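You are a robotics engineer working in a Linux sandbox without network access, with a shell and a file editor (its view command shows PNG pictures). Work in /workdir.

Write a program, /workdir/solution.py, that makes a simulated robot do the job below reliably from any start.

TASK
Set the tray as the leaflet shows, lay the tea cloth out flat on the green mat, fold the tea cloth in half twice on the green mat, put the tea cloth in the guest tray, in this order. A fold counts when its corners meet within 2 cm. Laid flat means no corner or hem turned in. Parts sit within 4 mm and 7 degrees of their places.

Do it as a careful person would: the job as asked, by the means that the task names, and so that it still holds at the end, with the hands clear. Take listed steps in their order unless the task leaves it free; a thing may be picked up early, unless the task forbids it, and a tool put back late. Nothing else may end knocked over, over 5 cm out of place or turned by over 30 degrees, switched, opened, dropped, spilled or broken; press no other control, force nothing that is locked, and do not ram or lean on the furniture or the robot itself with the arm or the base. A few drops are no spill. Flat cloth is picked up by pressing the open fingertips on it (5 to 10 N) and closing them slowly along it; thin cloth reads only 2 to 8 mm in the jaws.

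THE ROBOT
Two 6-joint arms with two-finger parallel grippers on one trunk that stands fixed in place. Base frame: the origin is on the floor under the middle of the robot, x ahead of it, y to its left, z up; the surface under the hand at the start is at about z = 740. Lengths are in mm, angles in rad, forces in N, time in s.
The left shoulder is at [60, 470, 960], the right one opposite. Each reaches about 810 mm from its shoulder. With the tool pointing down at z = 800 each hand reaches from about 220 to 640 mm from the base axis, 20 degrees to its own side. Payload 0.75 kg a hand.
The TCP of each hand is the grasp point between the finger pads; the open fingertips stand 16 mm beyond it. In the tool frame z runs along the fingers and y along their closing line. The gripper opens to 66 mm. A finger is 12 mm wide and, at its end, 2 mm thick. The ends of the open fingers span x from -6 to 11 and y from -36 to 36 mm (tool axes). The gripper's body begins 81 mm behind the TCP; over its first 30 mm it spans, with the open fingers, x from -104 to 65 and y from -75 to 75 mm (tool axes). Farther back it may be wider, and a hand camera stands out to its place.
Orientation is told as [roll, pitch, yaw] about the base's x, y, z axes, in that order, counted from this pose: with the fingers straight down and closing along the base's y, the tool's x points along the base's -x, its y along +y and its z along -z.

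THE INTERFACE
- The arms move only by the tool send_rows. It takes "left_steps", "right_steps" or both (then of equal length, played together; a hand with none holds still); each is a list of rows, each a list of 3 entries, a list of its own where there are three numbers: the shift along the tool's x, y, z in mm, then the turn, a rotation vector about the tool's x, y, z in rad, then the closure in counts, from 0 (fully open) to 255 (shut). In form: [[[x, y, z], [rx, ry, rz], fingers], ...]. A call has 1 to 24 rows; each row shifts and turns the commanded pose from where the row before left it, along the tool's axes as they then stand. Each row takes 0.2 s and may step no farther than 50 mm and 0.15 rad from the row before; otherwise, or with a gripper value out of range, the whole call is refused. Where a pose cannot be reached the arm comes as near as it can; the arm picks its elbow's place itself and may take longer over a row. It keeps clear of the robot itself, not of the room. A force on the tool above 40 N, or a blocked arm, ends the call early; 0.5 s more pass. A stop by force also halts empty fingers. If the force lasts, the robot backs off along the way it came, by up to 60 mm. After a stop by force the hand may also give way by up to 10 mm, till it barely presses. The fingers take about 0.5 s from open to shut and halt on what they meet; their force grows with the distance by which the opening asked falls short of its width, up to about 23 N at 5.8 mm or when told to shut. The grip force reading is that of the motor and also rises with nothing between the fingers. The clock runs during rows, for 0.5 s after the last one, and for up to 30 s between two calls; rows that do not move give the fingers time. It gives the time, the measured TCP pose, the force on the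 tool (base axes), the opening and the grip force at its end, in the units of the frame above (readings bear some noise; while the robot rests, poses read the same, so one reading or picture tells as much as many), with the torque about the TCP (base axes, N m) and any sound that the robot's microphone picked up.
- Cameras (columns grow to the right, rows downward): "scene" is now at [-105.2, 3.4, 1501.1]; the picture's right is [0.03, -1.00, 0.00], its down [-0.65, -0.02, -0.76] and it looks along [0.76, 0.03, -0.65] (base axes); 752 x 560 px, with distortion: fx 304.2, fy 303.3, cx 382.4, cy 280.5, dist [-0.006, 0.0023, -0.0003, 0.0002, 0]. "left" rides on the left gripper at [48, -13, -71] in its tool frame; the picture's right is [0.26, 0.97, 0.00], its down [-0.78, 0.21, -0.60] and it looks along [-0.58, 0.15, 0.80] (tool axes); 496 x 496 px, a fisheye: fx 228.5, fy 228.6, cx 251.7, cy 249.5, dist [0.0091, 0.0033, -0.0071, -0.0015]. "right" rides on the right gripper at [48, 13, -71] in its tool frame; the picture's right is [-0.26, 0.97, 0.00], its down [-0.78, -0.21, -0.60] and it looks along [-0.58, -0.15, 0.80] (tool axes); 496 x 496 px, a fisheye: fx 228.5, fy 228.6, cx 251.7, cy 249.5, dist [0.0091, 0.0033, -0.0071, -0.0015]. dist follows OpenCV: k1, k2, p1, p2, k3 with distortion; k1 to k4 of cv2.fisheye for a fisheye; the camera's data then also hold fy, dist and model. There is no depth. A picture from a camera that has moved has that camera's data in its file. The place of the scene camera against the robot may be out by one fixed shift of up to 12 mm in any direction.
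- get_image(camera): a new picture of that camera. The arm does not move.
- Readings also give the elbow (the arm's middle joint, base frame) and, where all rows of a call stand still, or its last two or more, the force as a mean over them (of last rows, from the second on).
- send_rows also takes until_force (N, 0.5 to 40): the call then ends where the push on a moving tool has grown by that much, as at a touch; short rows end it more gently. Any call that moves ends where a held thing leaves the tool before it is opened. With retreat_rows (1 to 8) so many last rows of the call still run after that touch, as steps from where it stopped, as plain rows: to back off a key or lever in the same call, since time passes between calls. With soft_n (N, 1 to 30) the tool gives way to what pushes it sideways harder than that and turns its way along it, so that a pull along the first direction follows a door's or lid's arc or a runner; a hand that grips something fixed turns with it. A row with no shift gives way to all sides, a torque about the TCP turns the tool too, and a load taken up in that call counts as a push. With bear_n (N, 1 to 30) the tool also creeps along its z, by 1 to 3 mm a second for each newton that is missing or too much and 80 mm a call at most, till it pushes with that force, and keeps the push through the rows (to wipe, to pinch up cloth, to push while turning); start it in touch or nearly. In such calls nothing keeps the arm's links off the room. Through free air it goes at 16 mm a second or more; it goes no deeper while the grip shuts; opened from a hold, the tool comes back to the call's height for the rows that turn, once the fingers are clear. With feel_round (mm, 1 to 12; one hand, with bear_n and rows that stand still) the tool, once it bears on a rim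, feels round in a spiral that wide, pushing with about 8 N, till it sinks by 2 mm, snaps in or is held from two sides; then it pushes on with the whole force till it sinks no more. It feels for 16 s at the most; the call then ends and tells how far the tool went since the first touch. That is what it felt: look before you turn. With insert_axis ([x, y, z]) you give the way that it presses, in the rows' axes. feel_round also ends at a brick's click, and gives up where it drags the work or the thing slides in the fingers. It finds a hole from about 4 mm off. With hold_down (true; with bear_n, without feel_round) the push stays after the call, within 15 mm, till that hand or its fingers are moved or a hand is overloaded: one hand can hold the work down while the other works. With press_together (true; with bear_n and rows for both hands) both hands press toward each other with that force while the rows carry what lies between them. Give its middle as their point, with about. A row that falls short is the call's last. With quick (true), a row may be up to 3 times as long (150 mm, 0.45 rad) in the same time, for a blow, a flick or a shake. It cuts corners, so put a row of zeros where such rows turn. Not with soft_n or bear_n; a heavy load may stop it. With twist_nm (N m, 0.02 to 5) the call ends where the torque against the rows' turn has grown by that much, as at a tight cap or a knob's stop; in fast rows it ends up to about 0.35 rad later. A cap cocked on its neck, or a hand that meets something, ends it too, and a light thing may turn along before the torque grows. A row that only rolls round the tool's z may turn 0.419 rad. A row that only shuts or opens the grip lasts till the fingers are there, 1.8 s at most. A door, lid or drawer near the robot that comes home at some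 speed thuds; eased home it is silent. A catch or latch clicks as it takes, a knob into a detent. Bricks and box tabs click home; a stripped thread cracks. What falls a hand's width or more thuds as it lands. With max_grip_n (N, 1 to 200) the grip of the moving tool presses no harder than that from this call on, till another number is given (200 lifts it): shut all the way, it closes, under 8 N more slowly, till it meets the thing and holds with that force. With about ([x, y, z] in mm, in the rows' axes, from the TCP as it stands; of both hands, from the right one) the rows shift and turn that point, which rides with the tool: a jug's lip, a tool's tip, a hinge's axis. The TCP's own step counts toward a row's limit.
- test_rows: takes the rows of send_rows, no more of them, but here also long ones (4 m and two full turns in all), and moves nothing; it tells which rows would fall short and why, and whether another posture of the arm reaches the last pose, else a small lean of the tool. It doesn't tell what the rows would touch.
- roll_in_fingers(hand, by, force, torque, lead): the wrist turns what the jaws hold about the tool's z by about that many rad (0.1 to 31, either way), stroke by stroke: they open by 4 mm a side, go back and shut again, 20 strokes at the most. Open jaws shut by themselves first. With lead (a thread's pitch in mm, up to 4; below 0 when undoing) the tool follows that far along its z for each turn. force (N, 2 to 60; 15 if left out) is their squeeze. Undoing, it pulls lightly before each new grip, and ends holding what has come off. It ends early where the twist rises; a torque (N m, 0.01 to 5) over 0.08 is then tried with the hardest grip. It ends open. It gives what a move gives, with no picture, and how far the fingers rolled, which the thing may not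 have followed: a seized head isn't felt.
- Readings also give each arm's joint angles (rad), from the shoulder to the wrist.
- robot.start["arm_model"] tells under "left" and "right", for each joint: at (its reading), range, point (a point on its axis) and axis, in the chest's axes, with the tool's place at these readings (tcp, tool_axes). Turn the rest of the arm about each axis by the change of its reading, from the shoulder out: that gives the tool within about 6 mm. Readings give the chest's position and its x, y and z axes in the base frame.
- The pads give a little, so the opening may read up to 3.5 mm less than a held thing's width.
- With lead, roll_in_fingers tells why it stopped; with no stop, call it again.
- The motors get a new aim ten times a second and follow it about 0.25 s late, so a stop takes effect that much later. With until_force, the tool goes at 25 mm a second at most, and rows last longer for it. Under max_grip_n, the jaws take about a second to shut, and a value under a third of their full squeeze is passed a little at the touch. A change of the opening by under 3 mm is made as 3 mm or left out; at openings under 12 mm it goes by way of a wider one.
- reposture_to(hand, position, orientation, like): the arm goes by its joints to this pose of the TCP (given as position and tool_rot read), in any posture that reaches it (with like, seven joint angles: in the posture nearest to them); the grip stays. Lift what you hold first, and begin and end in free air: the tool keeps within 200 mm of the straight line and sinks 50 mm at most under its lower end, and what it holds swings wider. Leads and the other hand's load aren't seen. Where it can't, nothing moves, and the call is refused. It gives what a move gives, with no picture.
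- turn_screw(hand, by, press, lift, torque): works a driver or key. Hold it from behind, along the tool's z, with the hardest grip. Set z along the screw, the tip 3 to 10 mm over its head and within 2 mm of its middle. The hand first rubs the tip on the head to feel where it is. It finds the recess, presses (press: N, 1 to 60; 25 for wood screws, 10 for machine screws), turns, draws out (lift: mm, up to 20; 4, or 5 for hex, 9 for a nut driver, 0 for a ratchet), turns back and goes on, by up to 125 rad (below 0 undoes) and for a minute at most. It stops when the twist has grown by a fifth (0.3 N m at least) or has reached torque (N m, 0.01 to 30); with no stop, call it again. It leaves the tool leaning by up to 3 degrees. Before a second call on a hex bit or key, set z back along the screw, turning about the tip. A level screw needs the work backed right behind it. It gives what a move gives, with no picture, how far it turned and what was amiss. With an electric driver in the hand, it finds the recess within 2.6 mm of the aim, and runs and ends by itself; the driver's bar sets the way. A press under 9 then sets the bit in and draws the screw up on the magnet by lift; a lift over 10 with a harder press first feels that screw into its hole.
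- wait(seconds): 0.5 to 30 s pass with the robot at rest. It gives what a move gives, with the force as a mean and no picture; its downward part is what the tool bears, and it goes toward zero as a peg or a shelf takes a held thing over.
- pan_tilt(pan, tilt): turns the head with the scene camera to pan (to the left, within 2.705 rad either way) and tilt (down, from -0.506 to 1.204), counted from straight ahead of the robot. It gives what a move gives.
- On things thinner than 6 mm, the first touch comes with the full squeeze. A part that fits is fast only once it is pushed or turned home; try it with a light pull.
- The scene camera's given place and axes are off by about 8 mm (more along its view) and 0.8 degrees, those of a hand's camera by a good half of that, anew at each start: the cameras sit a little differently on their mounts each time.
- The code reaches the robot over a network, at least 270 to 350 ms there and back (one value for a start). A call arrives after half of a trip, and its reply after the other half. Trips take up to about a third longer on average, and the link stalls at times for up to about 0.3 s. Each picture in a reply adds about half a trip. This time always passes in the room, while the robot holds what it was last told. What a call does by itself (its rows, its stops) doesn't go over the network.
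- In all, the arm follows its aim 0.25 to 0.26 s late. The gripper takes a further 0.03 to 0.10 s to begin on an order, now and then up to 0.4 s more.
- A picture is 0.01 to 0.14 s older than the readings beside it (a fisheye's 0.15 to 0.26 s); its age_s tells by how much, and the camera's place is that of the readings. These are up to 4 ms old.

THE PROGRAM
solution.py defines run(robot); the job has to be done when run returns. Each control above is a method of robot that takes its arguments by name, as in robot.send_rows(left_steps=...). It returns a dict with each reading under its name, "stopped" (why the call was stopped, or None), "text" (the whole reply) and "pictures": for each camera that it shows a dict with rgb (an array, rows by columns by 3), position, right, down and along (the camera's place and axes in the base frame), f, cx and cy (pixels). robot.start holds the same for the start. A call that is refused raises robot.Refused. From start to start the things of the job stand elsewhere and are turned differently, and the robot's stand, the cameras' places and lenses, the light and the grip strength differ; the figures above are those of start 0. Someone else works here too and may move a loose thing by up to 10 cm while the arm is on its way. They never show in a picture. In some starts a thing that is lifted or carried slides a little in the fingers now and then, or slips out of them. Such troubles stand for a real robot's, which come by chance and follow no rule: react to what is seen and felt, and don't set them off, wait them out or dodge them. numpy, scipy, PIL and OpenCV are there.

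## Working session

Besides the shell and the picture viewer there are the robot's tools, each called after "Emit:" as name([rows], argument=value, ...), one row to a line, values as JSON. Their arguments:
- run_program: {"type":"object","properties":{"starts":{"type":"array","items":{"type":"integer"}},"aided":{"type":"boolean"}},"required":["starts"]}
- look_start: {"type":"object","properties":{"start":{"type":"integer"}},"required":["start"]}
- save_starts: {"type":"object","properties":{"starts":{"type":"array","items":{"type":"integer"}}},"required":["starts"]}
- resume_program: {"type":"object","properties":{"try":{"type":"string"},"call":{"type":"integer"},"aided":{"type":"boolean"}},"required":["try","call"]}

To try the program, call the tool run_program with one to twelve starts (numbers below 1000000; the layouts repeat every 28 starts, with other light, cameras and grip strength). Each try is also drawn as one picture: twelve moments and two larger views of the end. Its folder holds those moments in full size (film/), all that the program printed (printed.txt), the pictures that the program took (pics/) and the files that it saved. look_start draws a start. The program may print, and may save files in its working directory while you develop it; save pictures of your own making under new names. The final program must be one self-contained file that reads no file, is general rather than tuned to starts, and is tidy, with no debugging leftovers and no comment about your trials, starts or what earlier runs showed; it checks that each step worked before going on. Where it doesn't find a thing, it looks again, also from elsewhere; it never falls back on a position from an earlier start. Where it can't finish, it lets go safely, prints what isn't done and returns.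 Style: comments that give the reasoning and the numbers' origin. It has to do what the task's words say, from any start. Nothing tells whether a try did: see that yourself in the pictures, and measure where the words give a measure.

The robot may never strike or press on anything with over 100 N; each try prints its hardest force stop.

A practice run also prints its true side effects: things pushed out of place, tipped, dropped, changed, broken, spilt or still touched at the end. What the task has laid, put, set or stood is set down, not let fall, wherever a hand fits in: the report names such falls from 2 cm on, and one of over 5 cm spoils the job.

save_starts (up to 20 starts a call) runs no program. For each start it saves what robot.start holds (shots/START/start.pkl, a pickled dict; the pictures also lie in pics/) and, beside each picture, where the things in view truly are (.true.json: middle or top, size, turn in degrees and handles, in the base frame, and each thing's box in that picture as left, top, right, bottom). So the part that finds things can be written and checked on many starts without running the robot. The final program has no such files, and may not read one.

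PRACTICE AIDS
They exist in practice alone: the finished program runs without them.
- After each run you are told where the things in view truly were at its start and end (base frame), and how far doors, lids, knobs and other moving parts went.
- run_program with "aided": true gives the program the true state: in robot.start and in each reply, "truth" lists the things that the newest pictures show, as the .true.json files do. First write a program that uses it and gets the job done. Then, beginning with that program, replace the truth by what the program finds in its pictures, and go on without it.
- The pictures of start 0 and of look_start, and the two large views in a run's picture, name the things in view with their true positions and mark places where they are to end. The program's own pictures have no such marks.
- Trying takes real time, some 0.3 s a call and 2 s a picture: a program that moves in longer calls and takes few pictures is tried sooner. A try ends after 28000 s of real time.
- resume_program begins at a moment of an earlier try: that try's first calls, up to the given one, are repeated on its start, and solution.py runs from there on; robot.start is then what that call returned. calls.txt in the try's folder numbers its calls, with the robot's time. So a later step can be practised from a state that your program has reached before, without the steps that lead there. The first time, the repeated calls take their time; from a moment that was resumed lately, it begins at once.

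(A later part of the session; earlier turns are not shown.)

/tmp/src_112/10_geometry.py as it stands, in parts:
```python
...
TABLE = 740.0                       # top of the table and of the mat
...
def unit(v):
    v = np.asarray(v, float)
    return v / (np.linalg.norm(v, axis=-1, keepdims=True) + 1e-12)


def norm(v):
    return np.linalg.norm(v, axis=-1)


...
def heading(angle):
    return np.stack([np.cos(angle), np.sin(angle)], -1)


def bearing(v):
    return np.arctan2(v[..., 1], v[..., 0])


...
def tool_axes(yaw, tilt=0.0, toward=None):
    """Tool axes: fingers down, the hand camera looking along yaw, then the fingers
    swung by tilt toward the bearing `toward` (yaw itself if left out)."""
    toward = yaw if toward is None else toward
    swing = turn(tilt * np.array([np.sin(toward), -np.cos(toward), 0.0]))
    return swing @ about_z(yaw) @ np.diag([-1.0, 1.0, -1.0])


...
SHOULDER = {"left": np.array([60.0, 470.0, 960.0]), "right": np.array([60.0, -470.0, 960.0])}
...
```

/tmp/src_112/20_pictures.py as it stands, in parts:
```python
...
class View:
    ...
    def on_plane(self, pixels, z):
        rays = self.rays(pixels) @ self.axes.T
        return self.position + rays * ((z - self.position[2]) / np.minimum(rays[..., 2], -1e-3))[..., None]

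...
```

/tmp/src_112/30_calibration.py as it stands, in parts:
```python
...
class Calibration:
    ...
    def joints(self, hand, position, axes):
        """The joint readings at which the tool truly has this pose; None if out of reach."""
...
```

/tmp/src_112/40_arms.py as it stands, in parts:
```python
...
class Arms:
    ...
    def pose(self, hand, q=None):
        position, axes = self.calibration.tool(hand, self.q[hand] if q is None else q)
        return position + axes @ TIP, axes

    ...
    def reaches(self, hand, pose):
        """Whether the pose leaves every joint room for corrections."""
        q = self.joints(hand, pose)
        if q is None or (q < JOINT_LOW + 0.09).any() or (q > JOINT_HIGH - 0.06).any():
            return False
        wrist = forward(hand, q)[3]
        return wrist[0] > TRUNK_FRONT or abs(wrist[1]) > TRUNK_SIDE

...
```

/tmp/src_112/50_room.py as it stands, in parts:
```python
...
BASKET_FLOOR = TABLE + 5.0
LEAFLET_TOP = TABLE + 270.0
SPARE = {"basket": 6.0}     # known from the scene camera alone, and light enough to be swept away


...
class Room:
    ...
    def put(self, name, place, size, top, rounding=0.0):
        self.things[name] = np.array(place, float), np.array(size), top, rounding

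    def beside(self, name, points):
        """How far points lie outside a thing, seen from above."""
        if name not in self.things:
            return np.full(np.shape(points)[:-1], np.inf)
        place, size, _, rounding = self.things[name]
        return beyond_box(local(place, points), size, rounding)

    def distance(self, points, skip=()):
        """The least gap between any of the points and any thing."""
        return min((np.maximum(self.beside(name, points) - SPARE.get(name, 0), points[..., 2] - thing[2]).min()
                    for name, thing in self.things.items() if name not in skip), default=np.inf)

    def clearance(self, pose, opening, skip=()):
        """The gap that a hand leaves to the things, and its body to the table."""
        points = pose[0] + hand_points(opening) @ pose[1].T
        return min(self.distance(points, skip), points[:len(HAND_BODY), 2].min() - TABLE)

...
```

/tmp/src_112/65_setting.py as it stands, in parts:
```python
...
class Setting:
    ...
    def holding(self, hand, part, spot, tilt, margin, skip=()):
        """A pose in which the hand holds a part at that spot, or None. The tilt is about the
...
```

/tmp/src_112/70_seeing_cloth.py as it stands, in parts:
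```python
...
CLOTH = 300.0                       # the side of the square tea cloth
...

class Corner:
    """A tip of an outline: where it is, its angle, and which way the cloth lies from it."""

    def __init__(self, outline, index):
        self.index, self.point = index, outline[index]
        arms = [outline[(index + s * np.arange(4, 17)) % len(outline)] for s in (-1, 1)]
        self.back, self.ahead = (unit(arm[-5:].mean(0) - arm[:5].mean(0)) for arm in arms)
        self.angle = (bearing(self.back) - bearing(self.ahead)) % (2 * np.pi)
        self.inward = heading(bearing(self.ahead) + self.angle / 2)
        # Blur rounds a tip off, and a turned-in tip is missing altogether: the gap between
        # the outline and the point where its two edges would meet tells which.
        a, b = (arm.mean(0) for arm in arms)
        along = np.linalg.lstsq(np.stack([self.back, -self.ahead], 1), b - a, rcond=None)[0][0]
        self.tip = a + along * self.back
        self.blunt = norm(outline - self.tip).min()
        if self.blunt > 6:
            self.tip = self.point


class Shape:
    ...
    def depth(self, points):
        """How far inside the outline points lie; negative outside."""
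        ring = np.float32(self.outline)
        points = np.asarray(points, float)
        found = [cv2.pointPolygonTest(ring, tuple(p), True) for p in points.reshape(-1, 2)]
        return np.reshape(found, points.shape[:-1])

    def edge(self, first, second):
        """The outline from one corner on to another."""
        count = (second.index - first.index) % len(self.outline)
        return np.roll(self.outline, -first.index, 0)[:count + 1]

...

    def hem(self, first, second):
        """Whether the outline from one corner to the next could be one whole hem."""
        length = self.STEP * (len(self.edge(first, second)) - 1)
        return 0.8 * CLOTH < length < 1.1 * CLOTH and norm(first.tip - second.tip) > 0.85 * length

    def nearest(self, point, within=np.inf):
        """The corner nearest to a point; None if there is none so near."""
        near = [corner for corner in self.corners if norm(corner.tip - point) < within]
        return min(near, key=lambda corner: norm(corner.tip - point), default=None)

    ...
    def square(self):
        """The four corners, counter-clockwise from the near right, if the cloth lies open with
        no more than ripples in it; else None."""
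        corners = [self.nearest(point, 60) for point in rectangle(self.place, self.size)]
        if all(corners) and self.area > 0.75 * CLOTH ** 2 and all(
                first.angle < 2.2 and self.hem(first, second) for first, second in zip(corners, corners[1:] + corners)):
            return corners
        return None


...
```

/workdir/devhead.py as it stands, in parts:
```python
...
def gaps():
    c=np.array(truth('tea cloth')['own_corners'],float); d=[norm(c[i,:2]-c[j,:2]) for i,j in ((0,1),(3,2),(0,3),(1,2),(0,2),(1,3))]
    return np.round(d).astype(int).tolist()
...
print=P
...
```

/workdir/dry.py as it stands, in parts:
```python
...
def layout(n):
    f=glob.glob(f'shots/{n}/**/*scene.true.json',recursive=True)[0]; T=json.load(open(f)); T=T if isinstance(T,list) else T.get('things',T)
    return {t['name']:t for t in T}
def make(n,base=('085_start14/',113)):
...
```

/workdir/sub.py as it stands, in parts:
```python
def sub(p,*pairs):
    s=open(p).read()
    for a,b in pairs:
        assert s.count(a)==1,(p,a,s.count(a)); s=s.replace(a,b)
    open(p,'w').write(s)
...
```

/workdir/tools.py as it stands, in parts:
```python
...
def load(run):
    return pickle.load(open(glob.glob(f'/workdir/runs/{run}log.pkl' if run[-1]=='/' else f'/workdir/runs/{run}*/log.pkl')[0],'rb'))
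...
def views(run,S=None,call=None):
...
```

View /workdir/v/a.png

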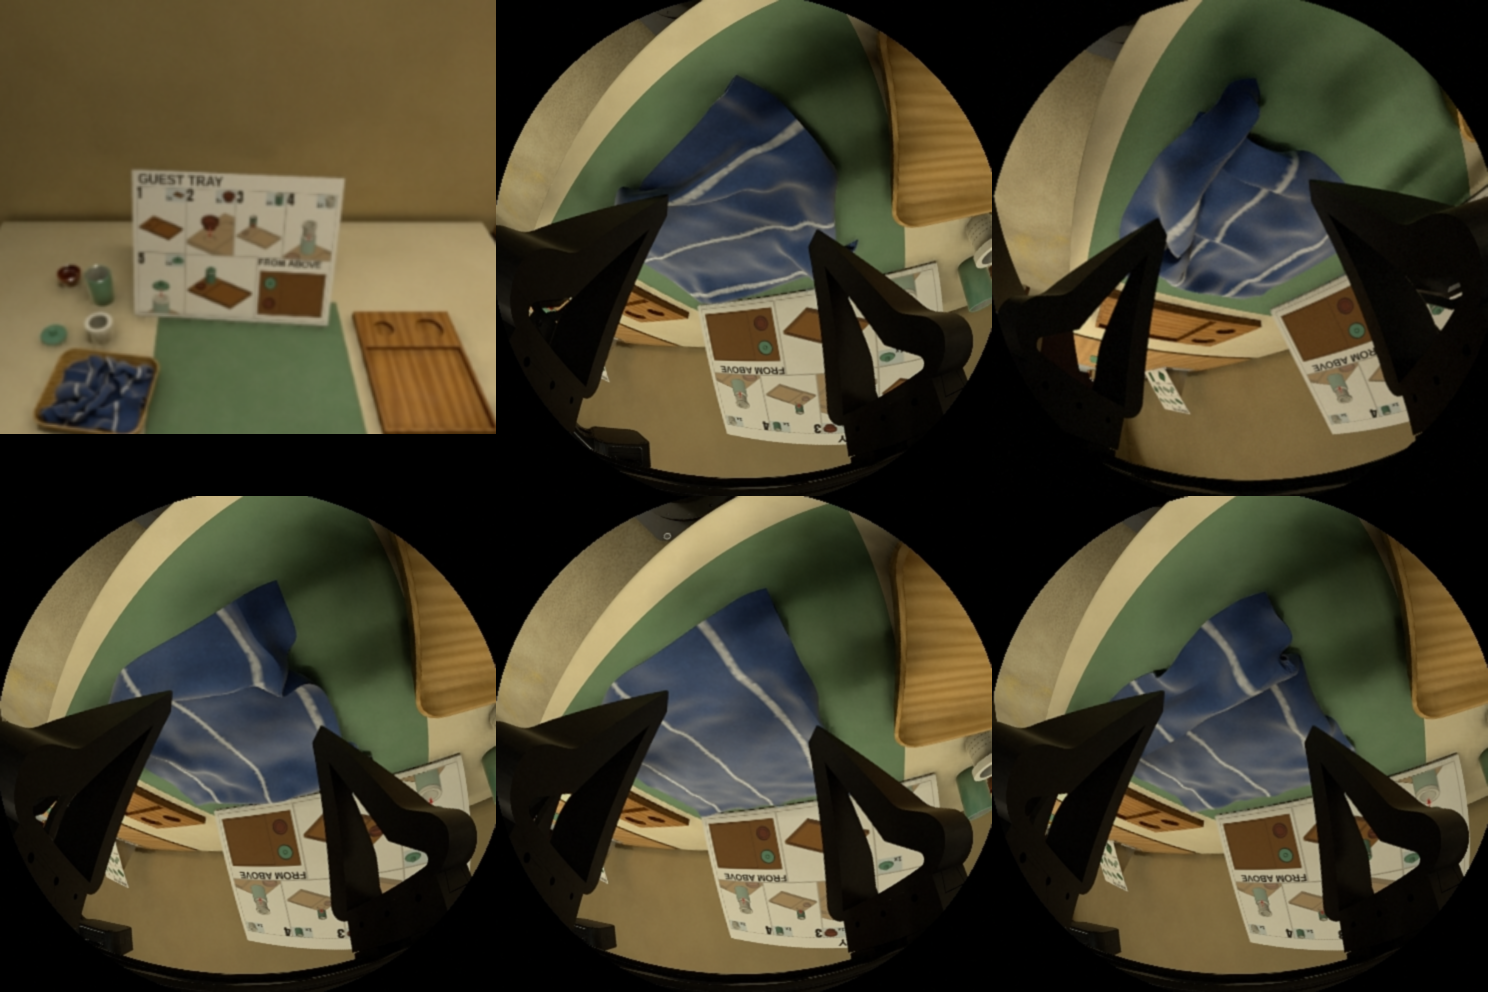

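```bash
cd /workdir; python3 - <<'E'
from tools import *
V,c,S=views('112_start123/')
v=V[30]
px=lambda a:np.array([[240+x/1.55,60+y/1.55] for x,y in a])
f=v.on_plane(px([(135,315),(329,324)]),742); print(f,np.linalg.norm(f[0]-f[1]))
for z in (940,960,980,1000,1020):
    t=v.on_plane(px([(131,170),(345,179)]),z); print(z,t.round(),np.linalg.norm(t[0]-t[1]).round())
R=pickle.load(open('/tmp/blunt.pkl','rb'))
import re,collections
area={}
for run in {r[0] for r in R}:
    for g in re.finditer(r'\[(\d+)\] SURVEY \w+ t \d+ area ([\d.]+) lack ([\d.]+)',open('runs/'+run+'/out.txt').read()): area[run,int(g[1])]=float(g[3])
near=[r for r in R if r[3]=='scene' and area.get((r[0],r[1]),9)<1.8]
print(len(near))
for r in sorted(near,key=lambda r:-(r[8]+25*(r[7]-1.45)))[:30]: print(r[0],r[1],r[2],'depth %.1f z %d angle %.2f wide %.1f score %.1f lack %.1f'%(r[4],r[5],r[7],r[8],r[8]+25*(r[7]-1.45),area[r[0],r[1]]))
E
cat exp/common2.py | head -90
```

```text
[[ 615.50444293  179.62665651  742.        ]
 [ 587.89143989 -244.01640009  742.        ]] 424.5420089275382
940 [[ 881.  193.  940.]
 [ 843. -284.  940.]] 479.0
960 [[ 845.  186.  960.]
 [ 808. -274.  960.]] 461.0
980 [[ 808.  179.  980.]
 [ 773. -264.  980.]] 444.0
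1000 [[ 772.  171. 1000.]
 [ 738. -254. 1000.]] 426.0
1020 [[ 735.  164. 1020.]
 [ 703. -243. 1020.]] 409.0
272
112_start133 155 1 depth 7.9 z 741 angle 2.03 wide 18.2 score 32.8 lack 1.7
111_start85 119 3 depth 5.1 z 750 angle 1.98 wide 16.3 score 29.7 lack 1.2
111_start85 134 3 depth 5.2 z 750 angle 1.99 wide 15.5 score 29.0 lack 1.2
111_start85 127 3 depth 5.3 z 750 angle 1.90 wide 16.1 score 27.4 lack 1.2
112_start133 163 1 depth 7.7 z 741 angle 2.01 wide 12.7 score 26.7 lack 1.3
111_start85 143 3 depth 5.1 z 750 angle 1.91 wide 15.2 score 26.7 lack 1.0
106_start29 79 2 depth -2.9 z 741 angle 1.97 wide 13.2 score 26.3 lack 1.3
111_start92 140 1 depth -7.2 z 741 angle 1.79 wide 17.6 score 26.1 lack 1.3
112_start137 245 3 depth 5.8 z 755 angle 1.94 wide 12.5 score 24.6 lack 1.6
110_start74 121 1 depth -1.8 z 741 angle 1.75 wide 12.0 score 19.5 lack 1.1
110_start77 79 1 depth -4.2 z 743 angle 1.72 wide 11.8 score 18.4 lack 1.7
112_start130 107 1 depth -5.3 z 741 angle 1.67 wide 12.8 score 18.2 lack 1.1
111_start92 130 1 depth 5.7 z 741 angle 1.56 wide 15.2 score 17.9 lack 1.7
112_start130 118 1 depth -5.8 z 741 angle 1.64 wide 12.6 score 17.4 lack 0.7
111_start92 146 1 depth -5.2 z 741 angle 1.61 wide 12.9 score 17.0 lack 0.7
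110_start74 128 1 depth -2.8 z 741 angle 1.62 wide 12.3 score 16.6 lack 0.6
112_start133 155 2 depth -2.0 z 745 angle 1.80 wide 6.9 score 15.7 lack 1.7
112_start115 377 1 depth -2.3 z 741 angle 1.73 wide 7.4 score 14.3 lack 1.2
112_start119 115 1 depth -0.1 z 741 angle 1.61 wide 9.9 score 13.8 lack 0.5
110_start64 121 0 depth -2.4 z 750 angle 1.63 wide 9.2 score 13.8 lack 0.6
110_start58 106 1 depth -8.3 z 744 angle 1.78 wide 5.0 score 13.3 lack 1.5
111_start93 124 1 depth -3.5 z 741 angle 1.60 wide 9.5 score 13.2 lack 1.7
111_start93 124 2 depth -2.7 z 741 angle 1.74 wide 6.0 score 13.1 lack 1.7
111_start90 112 3 depth -1.9 z 741 angle 1.65 wide 7.8 score 12.9 lack 1.6
111_start90 120 3 depth -1.3 z 741 angle 1.62 wide 8.5 score 12.7 lack 0.3
111_start100 232 1 depth -3.9 z 741 angle 1.61 wide 8.5 score 12.4 lack 0.7
112_start133 163 2 depth -1.0 z 745 angle 1.67 wide 6.9 score 12.4 lack 1.3
111_start93 132 2 depth -1.7 z 741 angle 1.69 wide 6.3 score 12.3 lack 1.0
106_start29 87 2 depth -2.5 z 742 angle 1.68 wide 6.4 score 12.1 lack 0.5
111_start93 132 1 depth -3.2 z 741 angle 1.65 wide 6.4 score 11.4 lack 1.0
def tc(A,tag,pics=()):
    A.look('scene'); LOG[-1][1]['survey']=tag; t=truth('tea cloth'); C=tomine(A,t['own_corners'])
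    P(tag,[A.pose(h)[0].round().astype(int).tolist() for h in HANDS],[A.opening[h] for h in HANDS],C.round().astype(int).tolist(),gaps()[:4],t['top_z'])
    for h in pics: A.look(h)
    return C
def scoop_axes(yaw,tilt):
    "fingers swung toward yaw, closing in that plane; camera on the right of yaw... "
    return tool_axes(yaw-np.pi/2,tilt,yaw)
def scoop_pose(xy,z,yaw,tilt,w):
    R=scoop_axes(yaw,tilt); up=R[:,1]*np.sign(R[2,1]); return at(xy,z)+up*w/2,R
def tp(A,name):
    t=truth(name); c=tomine(A,t['centre']); c[2]=t['foot_top_z'][0]; return c,t['tilt'],t['foot_top_z'][1]
def ptraced(name):
    def f(self,*a,**k):
        P('>',name,'t',int(self.arms.reply['time']),*[x.name if isinstance(x,Part) else x for x in a if isinstance(x,(str,Part,Trouble))])
        if _time.time()-T0>LIMIT: raise TimeoutError
        return getattr(Setting,name)(self,*a,**k)
    return f
_measure=Part.measure
def measure(part,view,spot,rise=1.0,lean=0.02):
    r=_measure(part,view,spot,rise,lean); LOG[-1][1]['survey']=part.name; LOG[-1][1]['guess']=spot; LOG[-1][1]['mode']=(rise,lean); c,tilt,top=tp(ARMS[0],part.name); c[2]=(c[2]+top-part.height)/2
    P('measure',part.name,(rise,lean),'true',c,'tilt',tilt,'guess',spot-c,'seen',r and (r[0]-c,round(np.degrees(r[1]))),part.inliers)
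    if FALLBACK and norm(c-spot)<20 and (r is None or (norm(r[0]-c)>(5 if rise>1 else 4) or lean>.1)): return c,np.radians(tilt)
    return r
FALLBACK=False
Part.measure=measure; ARMS=[]
class DevS(Setting):
    def survey(J,part):
        Setting.survey(J,part); P('survey',{p.name:((s-tp(J.arms,p.name)[0]).round().tolist(),tp(J.arms,p.name)[1]) for p,s in J.spots.items()}); snap(J.arms,things=J.room.things,spots={p.name:s for p,s in J.spots.items()},done=[p.name for p in J.done])
    def check_grip(J,hand,part):
        A=J.arms; A.look(hand); p,R=A.pose(hand); c,tilt,top=tp(A,part.name); P('grip',hand,A.opening[hand],'tilt %.2f'%np.arccos(-R[2,2]),'in hand',(c-p)@R,'part',c,tilt); Setting.check_grip(J,hand,part)
    def release(J,hand,part,spot):
        A=J.arms; A.look(hand); c,tilt,top=tp(A,part.name); P('release',hand,'F',A.force[hand],'off',c-spot,tilt,top); Setting.release(J,hand,part,spot)
for n in ('recover','relay','seat','take','carry'): setattr(DevS,n,ptraced(n))
def setting(A,extra={}):
    ARMS[:]=[A]; room=Room(); room.put('tray',A.calibration.value['tray'],TRAY_SIZE,TRAY_TOP); room.things.update(extra.get('things',{})); J=DevS(A,room); byname={p.name:p for p in PARTS}
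    J.spots={byname[n]:s for n,s in extra.get('spots',{}).items()}; J.done=[byname[n] for n in extra.get('done',[])]; return J
def layout(robot):
    c=[t for t in robot.start['truth'] if t['name']=='bamboo basket']
    return min(BASKETS,key=lambda k:norm(np.array(BASKETS[k])-c[0]['centre'][:2])) if c else 7
BASKETS={0:(418,321),1:(386,236),2:(368,294),3:(369,230),4:(385,255),5:(374,207),6:(383,272),8:(382,160),9:(378,328),10:(401,279),11:(394,220),12:(373,202),13:(379,234),14:(394,307),15:(348,253),16:(390,286),17:(387,272),18:(399,380),19:(368,185),20:(394,311),21:(380,235),22:(363,362),23:(356,79),24:(383,172),25:(348,158),26:(367,235),27:(422,222)}
```

```bash
cd /workdir; cp -r src /tmp/src_112b; cat > /tmp/p1.py <<'E'
from sub import *
# --- room: the leaflet leans back
sub('src/50_room.py',
 ('''LEAFLET_TOP = TABLE + 270.0
''','''LEAFLET_TOP = TABLE + 270.0
LEANS_BACK = {"leaflet": 0.45}      # mm per mm of height; the scene camera shows 0.57
'''),
 ('''        return min((np.maximum(self.beside(name, points) - SPARE.get(name, 0), points[..., 2] - thing[2]).min()
                    for name, thing in self.things.items() if name not in skip), default=np.inf)
''','''        gaps = [np.inf]
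        for name, (place, _, top, _) in self.things.items():
            if name not in skip:
                upright = points[..., :2] - LEANS_BACK.get(name, 0) * (points[..., 2:] - TABLE) * heading(place[2])
                gaps.append(np.maximum(self.beside(name, upright) - SPARE.get(name, 0), points[..., 2] - top).min())
        return min(gaps)
'''))
# --- seeing: turned-in tips
sub('src/70_seeing_cloth.py',
 ('''class Corner:
    """A tip of an outline: where it is, its angle, and which way the cloth lies from it."""

    def __init__(self, outline, index):
        self.index, self.point = index, outline[index]
        arms = [outline[(index + s * np.arange(4, 17)) % len(outline)] for s in (-1, 1)]
        self.back, self.ahead = (unit(arm[-5:].mean(0) - arm[:5].mean(0)) for arm in arms)
        self.angle = (bearing(self.back) - bearing(self.ahead)) % (2 * np.pi)
        self.inward = heading(bearing(self.ahead) + self.angle / 2)
        # Blur rounds a tip off, and a turned-in tip is missing altogether: the gap between
        # the outline and the point where its two edges would meet tells which.
        a, b = (arm.mean(0) for arm in arms)
        along = np.linalg.lstsq(np.stack([self.back, -self.ahead], 1), b - a, rcond=None)[0][0]
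        self.tip = a + along * self.back
        self.blunt = norm(outline - self.tip).min()
        if self.blunt > 6:
            self.tip = self.point
''','''def edges_at(outline, index, steps):
    """The ways of the two stretches so many steps before and after a point of an outline, and where they would meet."""
    stretches = [outline[(index + s * steps) % len(outline)] for s in (-1, 1)]
    back, ahead = (unit(stretch[-5:].mean(0) - stretch[:5].mean(0)) for stretch in stretches)
    a, b = (stretch.mean(0) for stretch in stretches)
    return back, ahead, a + np.linalg.lstsq(np.stack([back, -ahead], 1), b - a, rcond=None)[0][0] * back


class Corner:
    """A tip of an outline: where it is, its angle, and which way the cloth lies from it."""

    def __init__(self, outline, index):
        self.index, self.point = index, outline[index]
        back, ahead, tip = edges_at(outline, index, np.arange(4, 17))
        self.angle = (bearing(back) - bearing(ahead)) % (2 * np.pi)
        self.inward = heading(bearing(ahead) + self.angle / 2)
        self.tip = tip if norm(outline - tip).min() < 6 else self.point     # blur rounds it off by less
'''),
 ('''    def nearest(self, point, within=np.inf):''','''    def bluntness(self, corner):
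        """How far a corner falls short of where its hems would meet, and more for an obtuse angle.
        A flat one rates about 0 and seldom over 16; a tip turned in by 12 mm rates 21 to 30."""
        index = np.argmax(self.outline @ heading(self.place[2] + np.pi / 4 + np.pi / 2 * np.floor(
            (bearing(corner.point - self.place[:2]) - self.place[2]) / (np.pi / 2))))
        return 25 * (corner.angle - np.pi / 2) - self.depth(edges_at(self.outline, index, np.arange(13, 34))[2])

    def nearest(self, point, within=np.inf):'''),
 ('''    def hem(self, first, second):
        """Whether the outline from one corner to the next could be one whole hem."""
        length = self.STEP * (len(self.edge(first, second)) - 1)
        return 0.8 * CLOTH < length < 1.1 * CLOTH and norm(first.tip - second.tip) > 0.85 * length
''','''    def hem(self, first, second, pleats=0.0):
        """Whether the outline from one corner to the next could be one whole hem, with that share more in pleats."""
        length = self.STEP * (len(self.edge(first, second)) - 1)
        return 0.8 - pleats < length / CLOTH < 1.1 + pleats and norm(first.tip - second.tip) > (0.85 - pleats) * length
'''),
 ('''        if all(corners) and self.area > 0.75 * CLOTH ** 2 and all(
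                first.angle < 2.2 and self.hem(first, second) for first, second in zip(corners, corners[1:] + corners)):''',
  '''        if all(corners) and self.area > 0.75 * CLOTH ** 2 and all(
                first.angle < 2.3 and self.hem(first, second, 0.1) for first, second in zip(corners, corners[1:] + corners)):'''))
sub('src/70_seeing_cloth.py',
 ('''        index = np.argmax(self.outline @ heading(self.place[2] + np.pi / 4 + np.pi / 2 * np.floor(
            (bearing(corner.point - self.place[:2]) - self.place[2]) / (np.pi / 2))))
''','''        index = np.argmax(self.outline @ unit(corner.point - self.place[:2]))
'''))
E
PYTHONPATH=. python3 /tmp/p1.py; grep -n "\.back\b\|\.ahead\b\|\.blunt" src/*.py exp/common2.py; cat > t74.py <<'E'
from dry import *
J=make(23); a=J.arms; K=S.Setting(a,J.room); K.room.put('leaflet',(700,-239,0),(180,436),1010.)
for n in('mug','bowl'): K.room.things.pop(n)
for part in S.PARTS:
  for xy in ((739,184),(700,100),(760,300),(780,450),(650,0),(700,0)):
    K.spots={part:np.r_[xy,740.]}; o=[]
    for tilt in np.arange(0,1.5,.04):
        h=K.holding('left',part,K.spots[part],tilt,2,['tray']); t=h and K.holding('left',part,np.array([400,-120,740.]),tilt,2)
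        if h: o.append((round(float(tilt),2),bool(t)))
    print(part.name,xy,o[:1],o[-1:],end=' | ')
  print()
E
python3 t74.py; sed -n 90,200p exp/common2.py | cut -c1-260; grep -n "class Dev" -A32 exp/common*.py | cut -c1-260 | head -70
```

```text
src/82_spreading.py:27:                    if lack < enough and max(corner.blunt for corner in corners) < 12:
src/82_spreading.py:257:        blunt = max(corner.blunt for corner in corners)
drip bowl (739, 184) [] [] | drip bowl (700, 100) [] [] | drip bowl (760, 300) [] [] | drip bowl (780, 450) [] [] | drip bowl (650, 0) [] [] | drip bowl (700, 0) [] [] | 
tea mug (739, 184) [] [] | tea mug (700, 100) [] [] | tea mug (760, 300) [(0.76, True)] [(1.28, False)] | tea mug (780, 450) [(0.76, True)] [(1.28, False)] | tea mug (650, 0) [] [] | tea mug (700, 0) [] [] | 
tea infuser (739, 184) [] [] | tea infuser (700, 100) [] [] | tea infuser (760, 300) [(0.8, True)] [(1.16, False)] | tea infuser (780, 450) [(0.8, True)] [(1.2, False)] | tea infuser (650, 0) [] [] | tea infuser (700, 0) [] [] | 
mug lid (739, 184) [] [] | mug lid (700, 100) [] [] | mug lid (760, 300) [] [] | mug lid (780, 450) [] [] | mug lid (650, 0) [] [] | mug lid (700, 0) [] [] | 
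27:class DevS(Setting):
28-    def survey(J,part):
29-        Setting.survey(J,part); P('survey',{p.name:((s-tp(J.arms,p.name)[0]).round().tolist(),tp(J.arms,p.name)[1]) for p,s in J.spots.items()}); snap(J.arms,things=J.room.things,spots={p.name:s for p,s in J.spots.items()},done=[p.name for p in J.done])
30-    def check_grip(J,hand,part):
31-        A=J.arms; A.look(hand); p,R=A.pose(hand); c,tilt,top=tp(A,part.name); P('grip',hand,A.opening[hand],'tilt %.2f'%np.arccos(-R[2,2]),'in hand',(c-p)@R,'part',c,tilt); Setting.check_grip(J,hand,part)
32-    def release(J,hand,part,spot):
33-        A=J.arms; A.look(hand); c,tilt,top=tp(A,part.name); P('release',hand,'F',A.force[hand],'off',c-spot,tilt,top); Setting.release(J,hand,part,spot)
34-for n in ('recover','relay','seat','take','carry'): setattr(DevS,n,ptraced(n))
35-def setting(A,extra={}):
36-    ARMS[:]=[A]; room=Room(); room.put('tray',A.calibration.value['tray'],TRAY_SIZE,TRAY_TOP); room.things.update(extra.get('things',{})); J=DevS(A,room); byname={p.name:p for p in PARTS}
37-    J.spots={byname[n]:s for n,s in extra.get('spots',{}).items()}; J.done=[byname[n] for n in extra.get('done',[])]; return J
38-def layout(robot):
39-    c=[t for t in robot.start['truth'] if t['name']=='bamboo basket']
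40-    return min(BASKETS,key=lambda k:norm(np.array(BASKETS[k])-c[0]['centre'][:2])) if c else 7
41-BASKETS={0:(418,321),1:(386,236),2:(368,294),3:(369,230),4:(385,255),5:(374,207),6:(383,272),8:(382,160),9:(378,328),10:(401,279),11:(394,220),12:(373,202),13:(379,234),14:(394,307),15:(348,253),16:(390,286),17:(387,272),18:(399,380),19:(368,185),20:(394,31
```

```bash
cd /workdir; sed -n 75,159p src/10_geometry.py; cat > t74.py <<'E'
from dry import *
J=make(23); a=J.arms; K=S.Setting(a,J.room); K.room.put('leaflet',(700,-239,0),(180,436),1010.)
for n in('mug','bowl'): K.room.things.pop(n)
for part,xy in ((S.MUG,(739,184)),(S.LID,(700,100)),(S.BOWL,(700,100))):
    spot=np.r_[xy,740.]
    for tilt in np.arange(0.6,1.5,.1):
        axes=S.tool_axes(S.bearing(spot-S.SHOULDER['left']),tilt); pose=spot+(part.tips+8)*S.UP+8*axes[:,2],axes
        q=a.joints('left',pose); print(part.name,round(tilt,2),None if q is None else q.round(2),a.reaches('left',pose),a.joints('left',(pose[0]+45*S.UP,axes)) is not None,round(K.room.clearance(pose,part.span),1))
import glob,json
P=[]
for n in range(28):
    try: T=layout(n)
    except Exception: continue
    for p in S.PARTS:
        if p.name in T: c=np.array(T[p.name].get('centre',T[p.name].get('middle'))[:2]); P.append((round(np.linalg.norm(c-[60,470])),n,p.name,c.tolist()))
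print(len(P),sorted(P)[::-1][:14])
E
python3 t74.py; grep -n "class Dev(" -A30 -r exp/*.py go.sh *.py | head -50 | cut -c1-250; cat go.sh
```

```text
def tool_axes(yaw, tilt=0.0, toward=None):
    """Tool axes: fingers down, the hand camera looking along yaw, then the fingers
    swung by tilt toward the bearing `toward` (yaw itself if left out)."""
    toward = yaw if toward is None else toward
    swing = turn(tilt * np.array([np.sin(toward), -np.cos(toward), 0.0]))
    return swing @ about_z(yaw) @ np.diag([-1.0, 1.0, -1.0])


def yaw_of(axes):
    return bearing(axes[:, 1]) - np.pi / 2


def left_of(v):
    return np.stack([-v[..., 1], v[..., 0]], -1)


def rectangle(place, size):
    """Corners, counter-clockwise from the near right, of a rectangle at (x, y, yaw)."""
    signs = np.array([[-1, -1], [1, -1], [1, 1], [-1, 1]]) * np.asarray(size) / 2
    return place[:2] + signs @ about_z(place[2])[:2, :2].T


def local(place, points):
    """Points in the axes of a thing at (x, y, yaw)."""
    return (np.asarray(points, float)[..., :2] - place[:2]) @ about_z(place[2])[:2, :2]


def world(place, points):
    return np.asarray(points, float) @ about_z(place[2])[:2, :2].T + place[:2]


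# -------------------------------------------------------------- kinematics
# Lengths are those of robot.start["arm_model"] with all joints at zero. The
# reading's third joint is fixed and left out; the left arm's roll joints count
# the other way round.

SHOULDER = {"left": np.array([60.0, 470.0, 960.0]), "right": np.array([60.0, -470.0, 960.0])}
JOINT_SIGN = {"left": np.array([-1.0, 1, 1, -1, 1, -1]), "right": np.ones(6)}
UPPER_ARM = np.array([59.6, 0.0, 300.0])
FOREARM = 300.0
HAND = 199.7
# The joints' ranges less a margin; the elbow and the wrist also stay clear of straight.
JOINT_LOW = np.array([-2.9, -1.7, 0.47, -2.9, 0.2, -2.9])
JOINT_HIGH = np.array([2.9, 1.17, 3.0, 2.9, 2.1, 2.9])


def forward(hand, q):
    """TCP, tool axes, elbow and wrist at joint angles q."""
    upper = about_z(q[0]) @ about_y(q[1])
    fore = upper @ about_y(q[2])
    axes = fore @ about_z(q[3]) @ about_y(q[4]) @ about_z(q[5])
    elbow = SHOULDER[hand] + upper @ UPPER_ARM
    wrist = elbow + FOREARM * fore[:, 2]
    return wrist + HAND * axes[:, 2], axes, elbow, wrist


def inverse(hand, position, axes):
    """Elbow-up joint angles for a pose, or None beyond the arm's length."""
    w = position - HAND * axes[:, 2] - SHOULDER[hand]
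    a, kink = norm(UPPER_ARM), np.arctan2(UPPER_ARM[0], UPPER_ARM[2])
    cosine = (w @ w - a * a - FOREARM ** 2) / (2 * a * FOREARM)
    if abs(cosine) > 1:
        return None
    bend = np.arccos(cosine)
    q0 = np.arctan2(w[1], w[0])
    q1 = (np.arctan2(norm(w[:2]), w[2]) - kink
          - np.arctan2(FOREARM * np.sin(bend), a + FOREARM * cosine))
    q2 = bend + kink
    m = (about_z(q0) @ about_y(q1 + q2)).T @ axes
    return np.array([q0, q1, q2, np.arctan2(m[1, 2], m[0, 2]),
                     np.arccos(np.clip(m[2, 2], -1, 1)), np.arctan2(m[2, 1], -m[2, 0])])


def camera_mount(hand):
    """Nominal place and axes (right, down, along) of a hand camera in its tool frame."""
    s = SIDE[hand]
    along = unit([-0.5767, 0.1528 * s, 0.8025])
    right = np.array([0.256 * s, 0.9667, 0.0])
    right = unit(right - along * (right @ along))
    return np.array([48.0, -12.7 * s, -70.7]), np.stack([right, np.cross(along, right), along], 1)


MOUNT = {hand: camera_mount(hand) for hand in HANDS}

tea mug 0.6 None False False 75.1
tea mug 0.7 None False False 66.3
tea mug 0.8 None False True 57.4
tea mug 0.9 [-0.4   1.13  0.8   0.01  0.32 -0.01] False True 48.5
tea mug 1.0 None False False 39.7
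tea mug 1.1 None False False 31.1
tea mug 1.2 None False False 22.8
tea mug 1.3 None False False 14.8
tea mug 1.4 None False False 7.2
mug lid 0.6 None False False 39.6
mug lid 0.7 None False False 30.8
mug lid 0.8 None False False 21.9
mug lid 0.9 None False True 13.0
mug lid 1.0 None False False 4.2
mug lid 1.1 None False False -4.4
mug lid 1.2 None False False -12.7
mug lid 1.3 None False False -20.7
mug lid 1.4 None False False -28.3
drip bowl 0.6 None False False 40.1
drip bowl 0.7 None False False 31.3
drip bowl 0.8 None False False 22.4
drip bowl 0.9 None False True 13.5
drip bowl 1.0 None False False 4.7
drip bowl 1.1 None False False -3.9
drip bowl 1.2 None False False -12.2
drip bowl 1.3 None False False -20.2
drip bowl 1.4 None False False -27.8
112 [(704, 18, 'tea infuser', [753.0, 345.0]), (704, 10, 'mug lid', [761.0, 400.0]), (700, 23, 'mug lid', [652.0, 97.0]), (700, 16, 'tea infuser', [754.0, 381.0]), (698, 19, 'tea infuser', [739.0, 307.0]), (698, 1, 'tea mug', [731.0, 277.0]), (698, 0, 'tea infuser', [747.0, 346.0]), (696, 22, 'tea mug', [740.0, 322.0]), (695, 3, 'tea mug', [676.0, 148.0]), (692, 14, 'tea infuser', [726.0, 281.0]), (686, 7, 'tea infuser', [692.0, 202.0]), (684, 8, 'tea infuser', [722.0, 298.0]), (682, 18, 'tea mug', [741.0, 437.0]), (677, 4, 'drip bowl', [659.0, 155.0])]
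devhead.py:61:class Dev(Cloth):
devhead.py-62-    last='in'; stop=False
devhead.py-63-    def survey(J):
devhead.py-64-        s=Cloth.survey(J); t=truth('tea cloth'); LOG[-1][1]['survey']=J.last[:6]; c=s.square()
devhead.py-65-        P('SURVEY',J.last,'t',int(J.arms.reply['time']),'area %.2f'%(s.area/9e4),'lack %.1f'%J.lack_of(s,c) if c else 'box %d %d'%tuple(s.size),t['lies_open'],t['top_z'],np.array(t['own_corners']).astype(int).tolist(),gaps()); snap(J.ar
devhead.py-66-        if _time.time()-T0>LIMIT: raise TimeoutError
devhead.py-67-        return s
devhead.py-68-    def bear_down(J,poses,force):
devhead.py-69-        r=Cloth.bear_down(J,poses,force); A=J.arms
devhead.py-70-        if J.last[:6] in('first_','second','into_t','out_of'):
devhead.py-71-            P('press',*[(h[0],'x %.1f y %.1f z %.1f roll %.1f tilt %.0f F %.0f up %.0f'%(*((A.pose(h)[0]-p)@R)[:2],(A.pose(h)[0]-p)[2],np.degrees(A.pose(h)[1][2,1]),np.degrees(np.arccos(-R[2,2])),A.force[h][2],r[h])) for h,(p,R) in pose
devhead.py-72-        return r
devhead.py-73-    def pinch(J,poses,opening,*a,**k):
devhead.py-74-        if J.last[:6]=='first_':
devhead.py-75-            C=tomine(J.arms,truth('tea cloth')['own_corners']); P('aim off',[round(float((C[np.argsort(norm(C-p))[:2]].mean(0)-p)@R[:,1]),1) for p,R in poses.values()])
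devhead.py-76-        r=Cloth.pinch(J,poses,opening,*a,**k); P('pinched',[J.arms.opening[h] for h in poses],truth('tea cloth')['own_corners']); return r
devhead.py-77-    def packet(J,shape,yaw):
devhead.py-78-        J.measured=None; r=Cloth.packet(J,shape,yaw); b=J.compartment(); P('packet',r,J.measured,'in tray',local(b,shape.outline).min(0),local(b,shape.outline).max(0))
devhead.py-79-        if CLOSE and J.last in('second_fold','into_tray'):
devhead.py-80-            A=J.arms; C=tomine(A,truth('tea cloth')['own_corners']).mean(0); d=unit(C[:2]-shape.place[:2]); z=C[2]
devhead.py-81-            for off,up,yw,tilt in ((-25*d,62,bearing(d),0.),(15*d,50,bearing(-d),.1),(30*heading(bearing(d)-.78),45,bearing(-d)-.78,.3)):
devhead.py-82-                pose=A.swung('right',at(C[:2]+off,z+up),tool_axes(yw,tilt))
devhead.py-83-                if J.fits('right',pose,66.) and J.room.clearance(pose,66.)>8:
devhead.py-84-                    try: J.come_over({'right':pose},66.); A.grip(['right'],[66.]); A.look('right'); LOG[-1][1]['survey']='close'; A.shift(['right'],lambda a:[at([0,0],880-A.pose('right')[0][2])],FAST)
devhead.py-85-                    except Trouble as t: P('close',t)
devhead.py-86-            A.park()
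devhead.py-87-        if r is None and STOP: raise TimeoutError
devhead.py-88-        return r
devhead.py-89-    def make_room(J,shape):
devhead.py-90-        w=J.free_width(); r=Cloth.make_room(J,shape)
devhead.py-91-        if r: P('> make_room',w,J.room.things['basket'][0]); J.last='room'
--
solution.py:2602:class Dev(Cloth):
solution.py-2603-    last='in'; stop=False
solution.py-2604-    def survey(J):
solution.py-2605-        s=Cloth.survey(J); t=truth('tea cloth'); LOG[-1][1]['survey']=J.last[:6]; c=s.square()
solution.py-2606-        P('SURVEY',J.last,'t',int(J.arms.reply['time']),'area %.2f'%(s.area/9e4),'lack %.1f'%J.lack_of(s,c) if c else 'box %d %d'%tuple(s.size),t['lies_open'],t['top_z'],np.array(t['own_corners']).astype(int).tolist(),gaps()); snap(J
solution.py-2607-        if _time.time()-T0>LIMIT: raise TimeoutError
solution.py-2608-        return s
solution.py-2609-    def bear_down(J,poses,force):
solution.py-2610-        r=Cloth.bear_down(J,poses,force); A=J.arms
solution.py-2611-        if J.last[:6] in('first_','second','into_t','out_of'):
solution.py-2612-            P('press',*[(h[0],'x %.1f y %.1f z %.1f roll %.1f tilt %.0f F %.0f up %.0f'%(*((A.pose(h)[0]-p)@R)[:2],(A.pose(h)[0]-p)[2],np.degrees(A.pose(h)[1][2,1]),np.degrees(np.arccos(-R[2,2])),A.force[h][2],r[h])) for h,(p,R) in p
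solution.py-2613-        return r
solution.py-2614-    def pinch(J,poses,opening,*a,**k):
solution.py-2615-        if J.last[:6]=='first_':
solution.py-2616-            C=tomine(J.arms,truth('tea cloth')['own_corners']); P('aim off',[round(float((C[np.argsort(norm(C-p))[:2]].mean(0)-p)@R[:,1]),1) for p,R in poses.values()])
solution.py-2617-        r=Cloth.pinch(J,poses,opening,*a,**k); P('pinched',[J.arms.opening[h] for h in poses],truth('tea cloth')['own_corners']); return r
solution.py-2618-    def packet(J,shape,yaw):
solution.py-2619-        J.measured=None; r=Cloth.packet(J,shape,yaw); b=J.compartment(); P('packet',r,J.measured,'in tray',local(b,shape.outline).min(0),local(b,shape.outline).max(0))
#!/bin/bash
# go.sh exp.py 'PARAMS' snaps...
f=$1; p=$2; shift 2; (echo "$p"; cat $f) > /tmp/cur.py; python3 mk.py /tmp/cur.py "$@"
```

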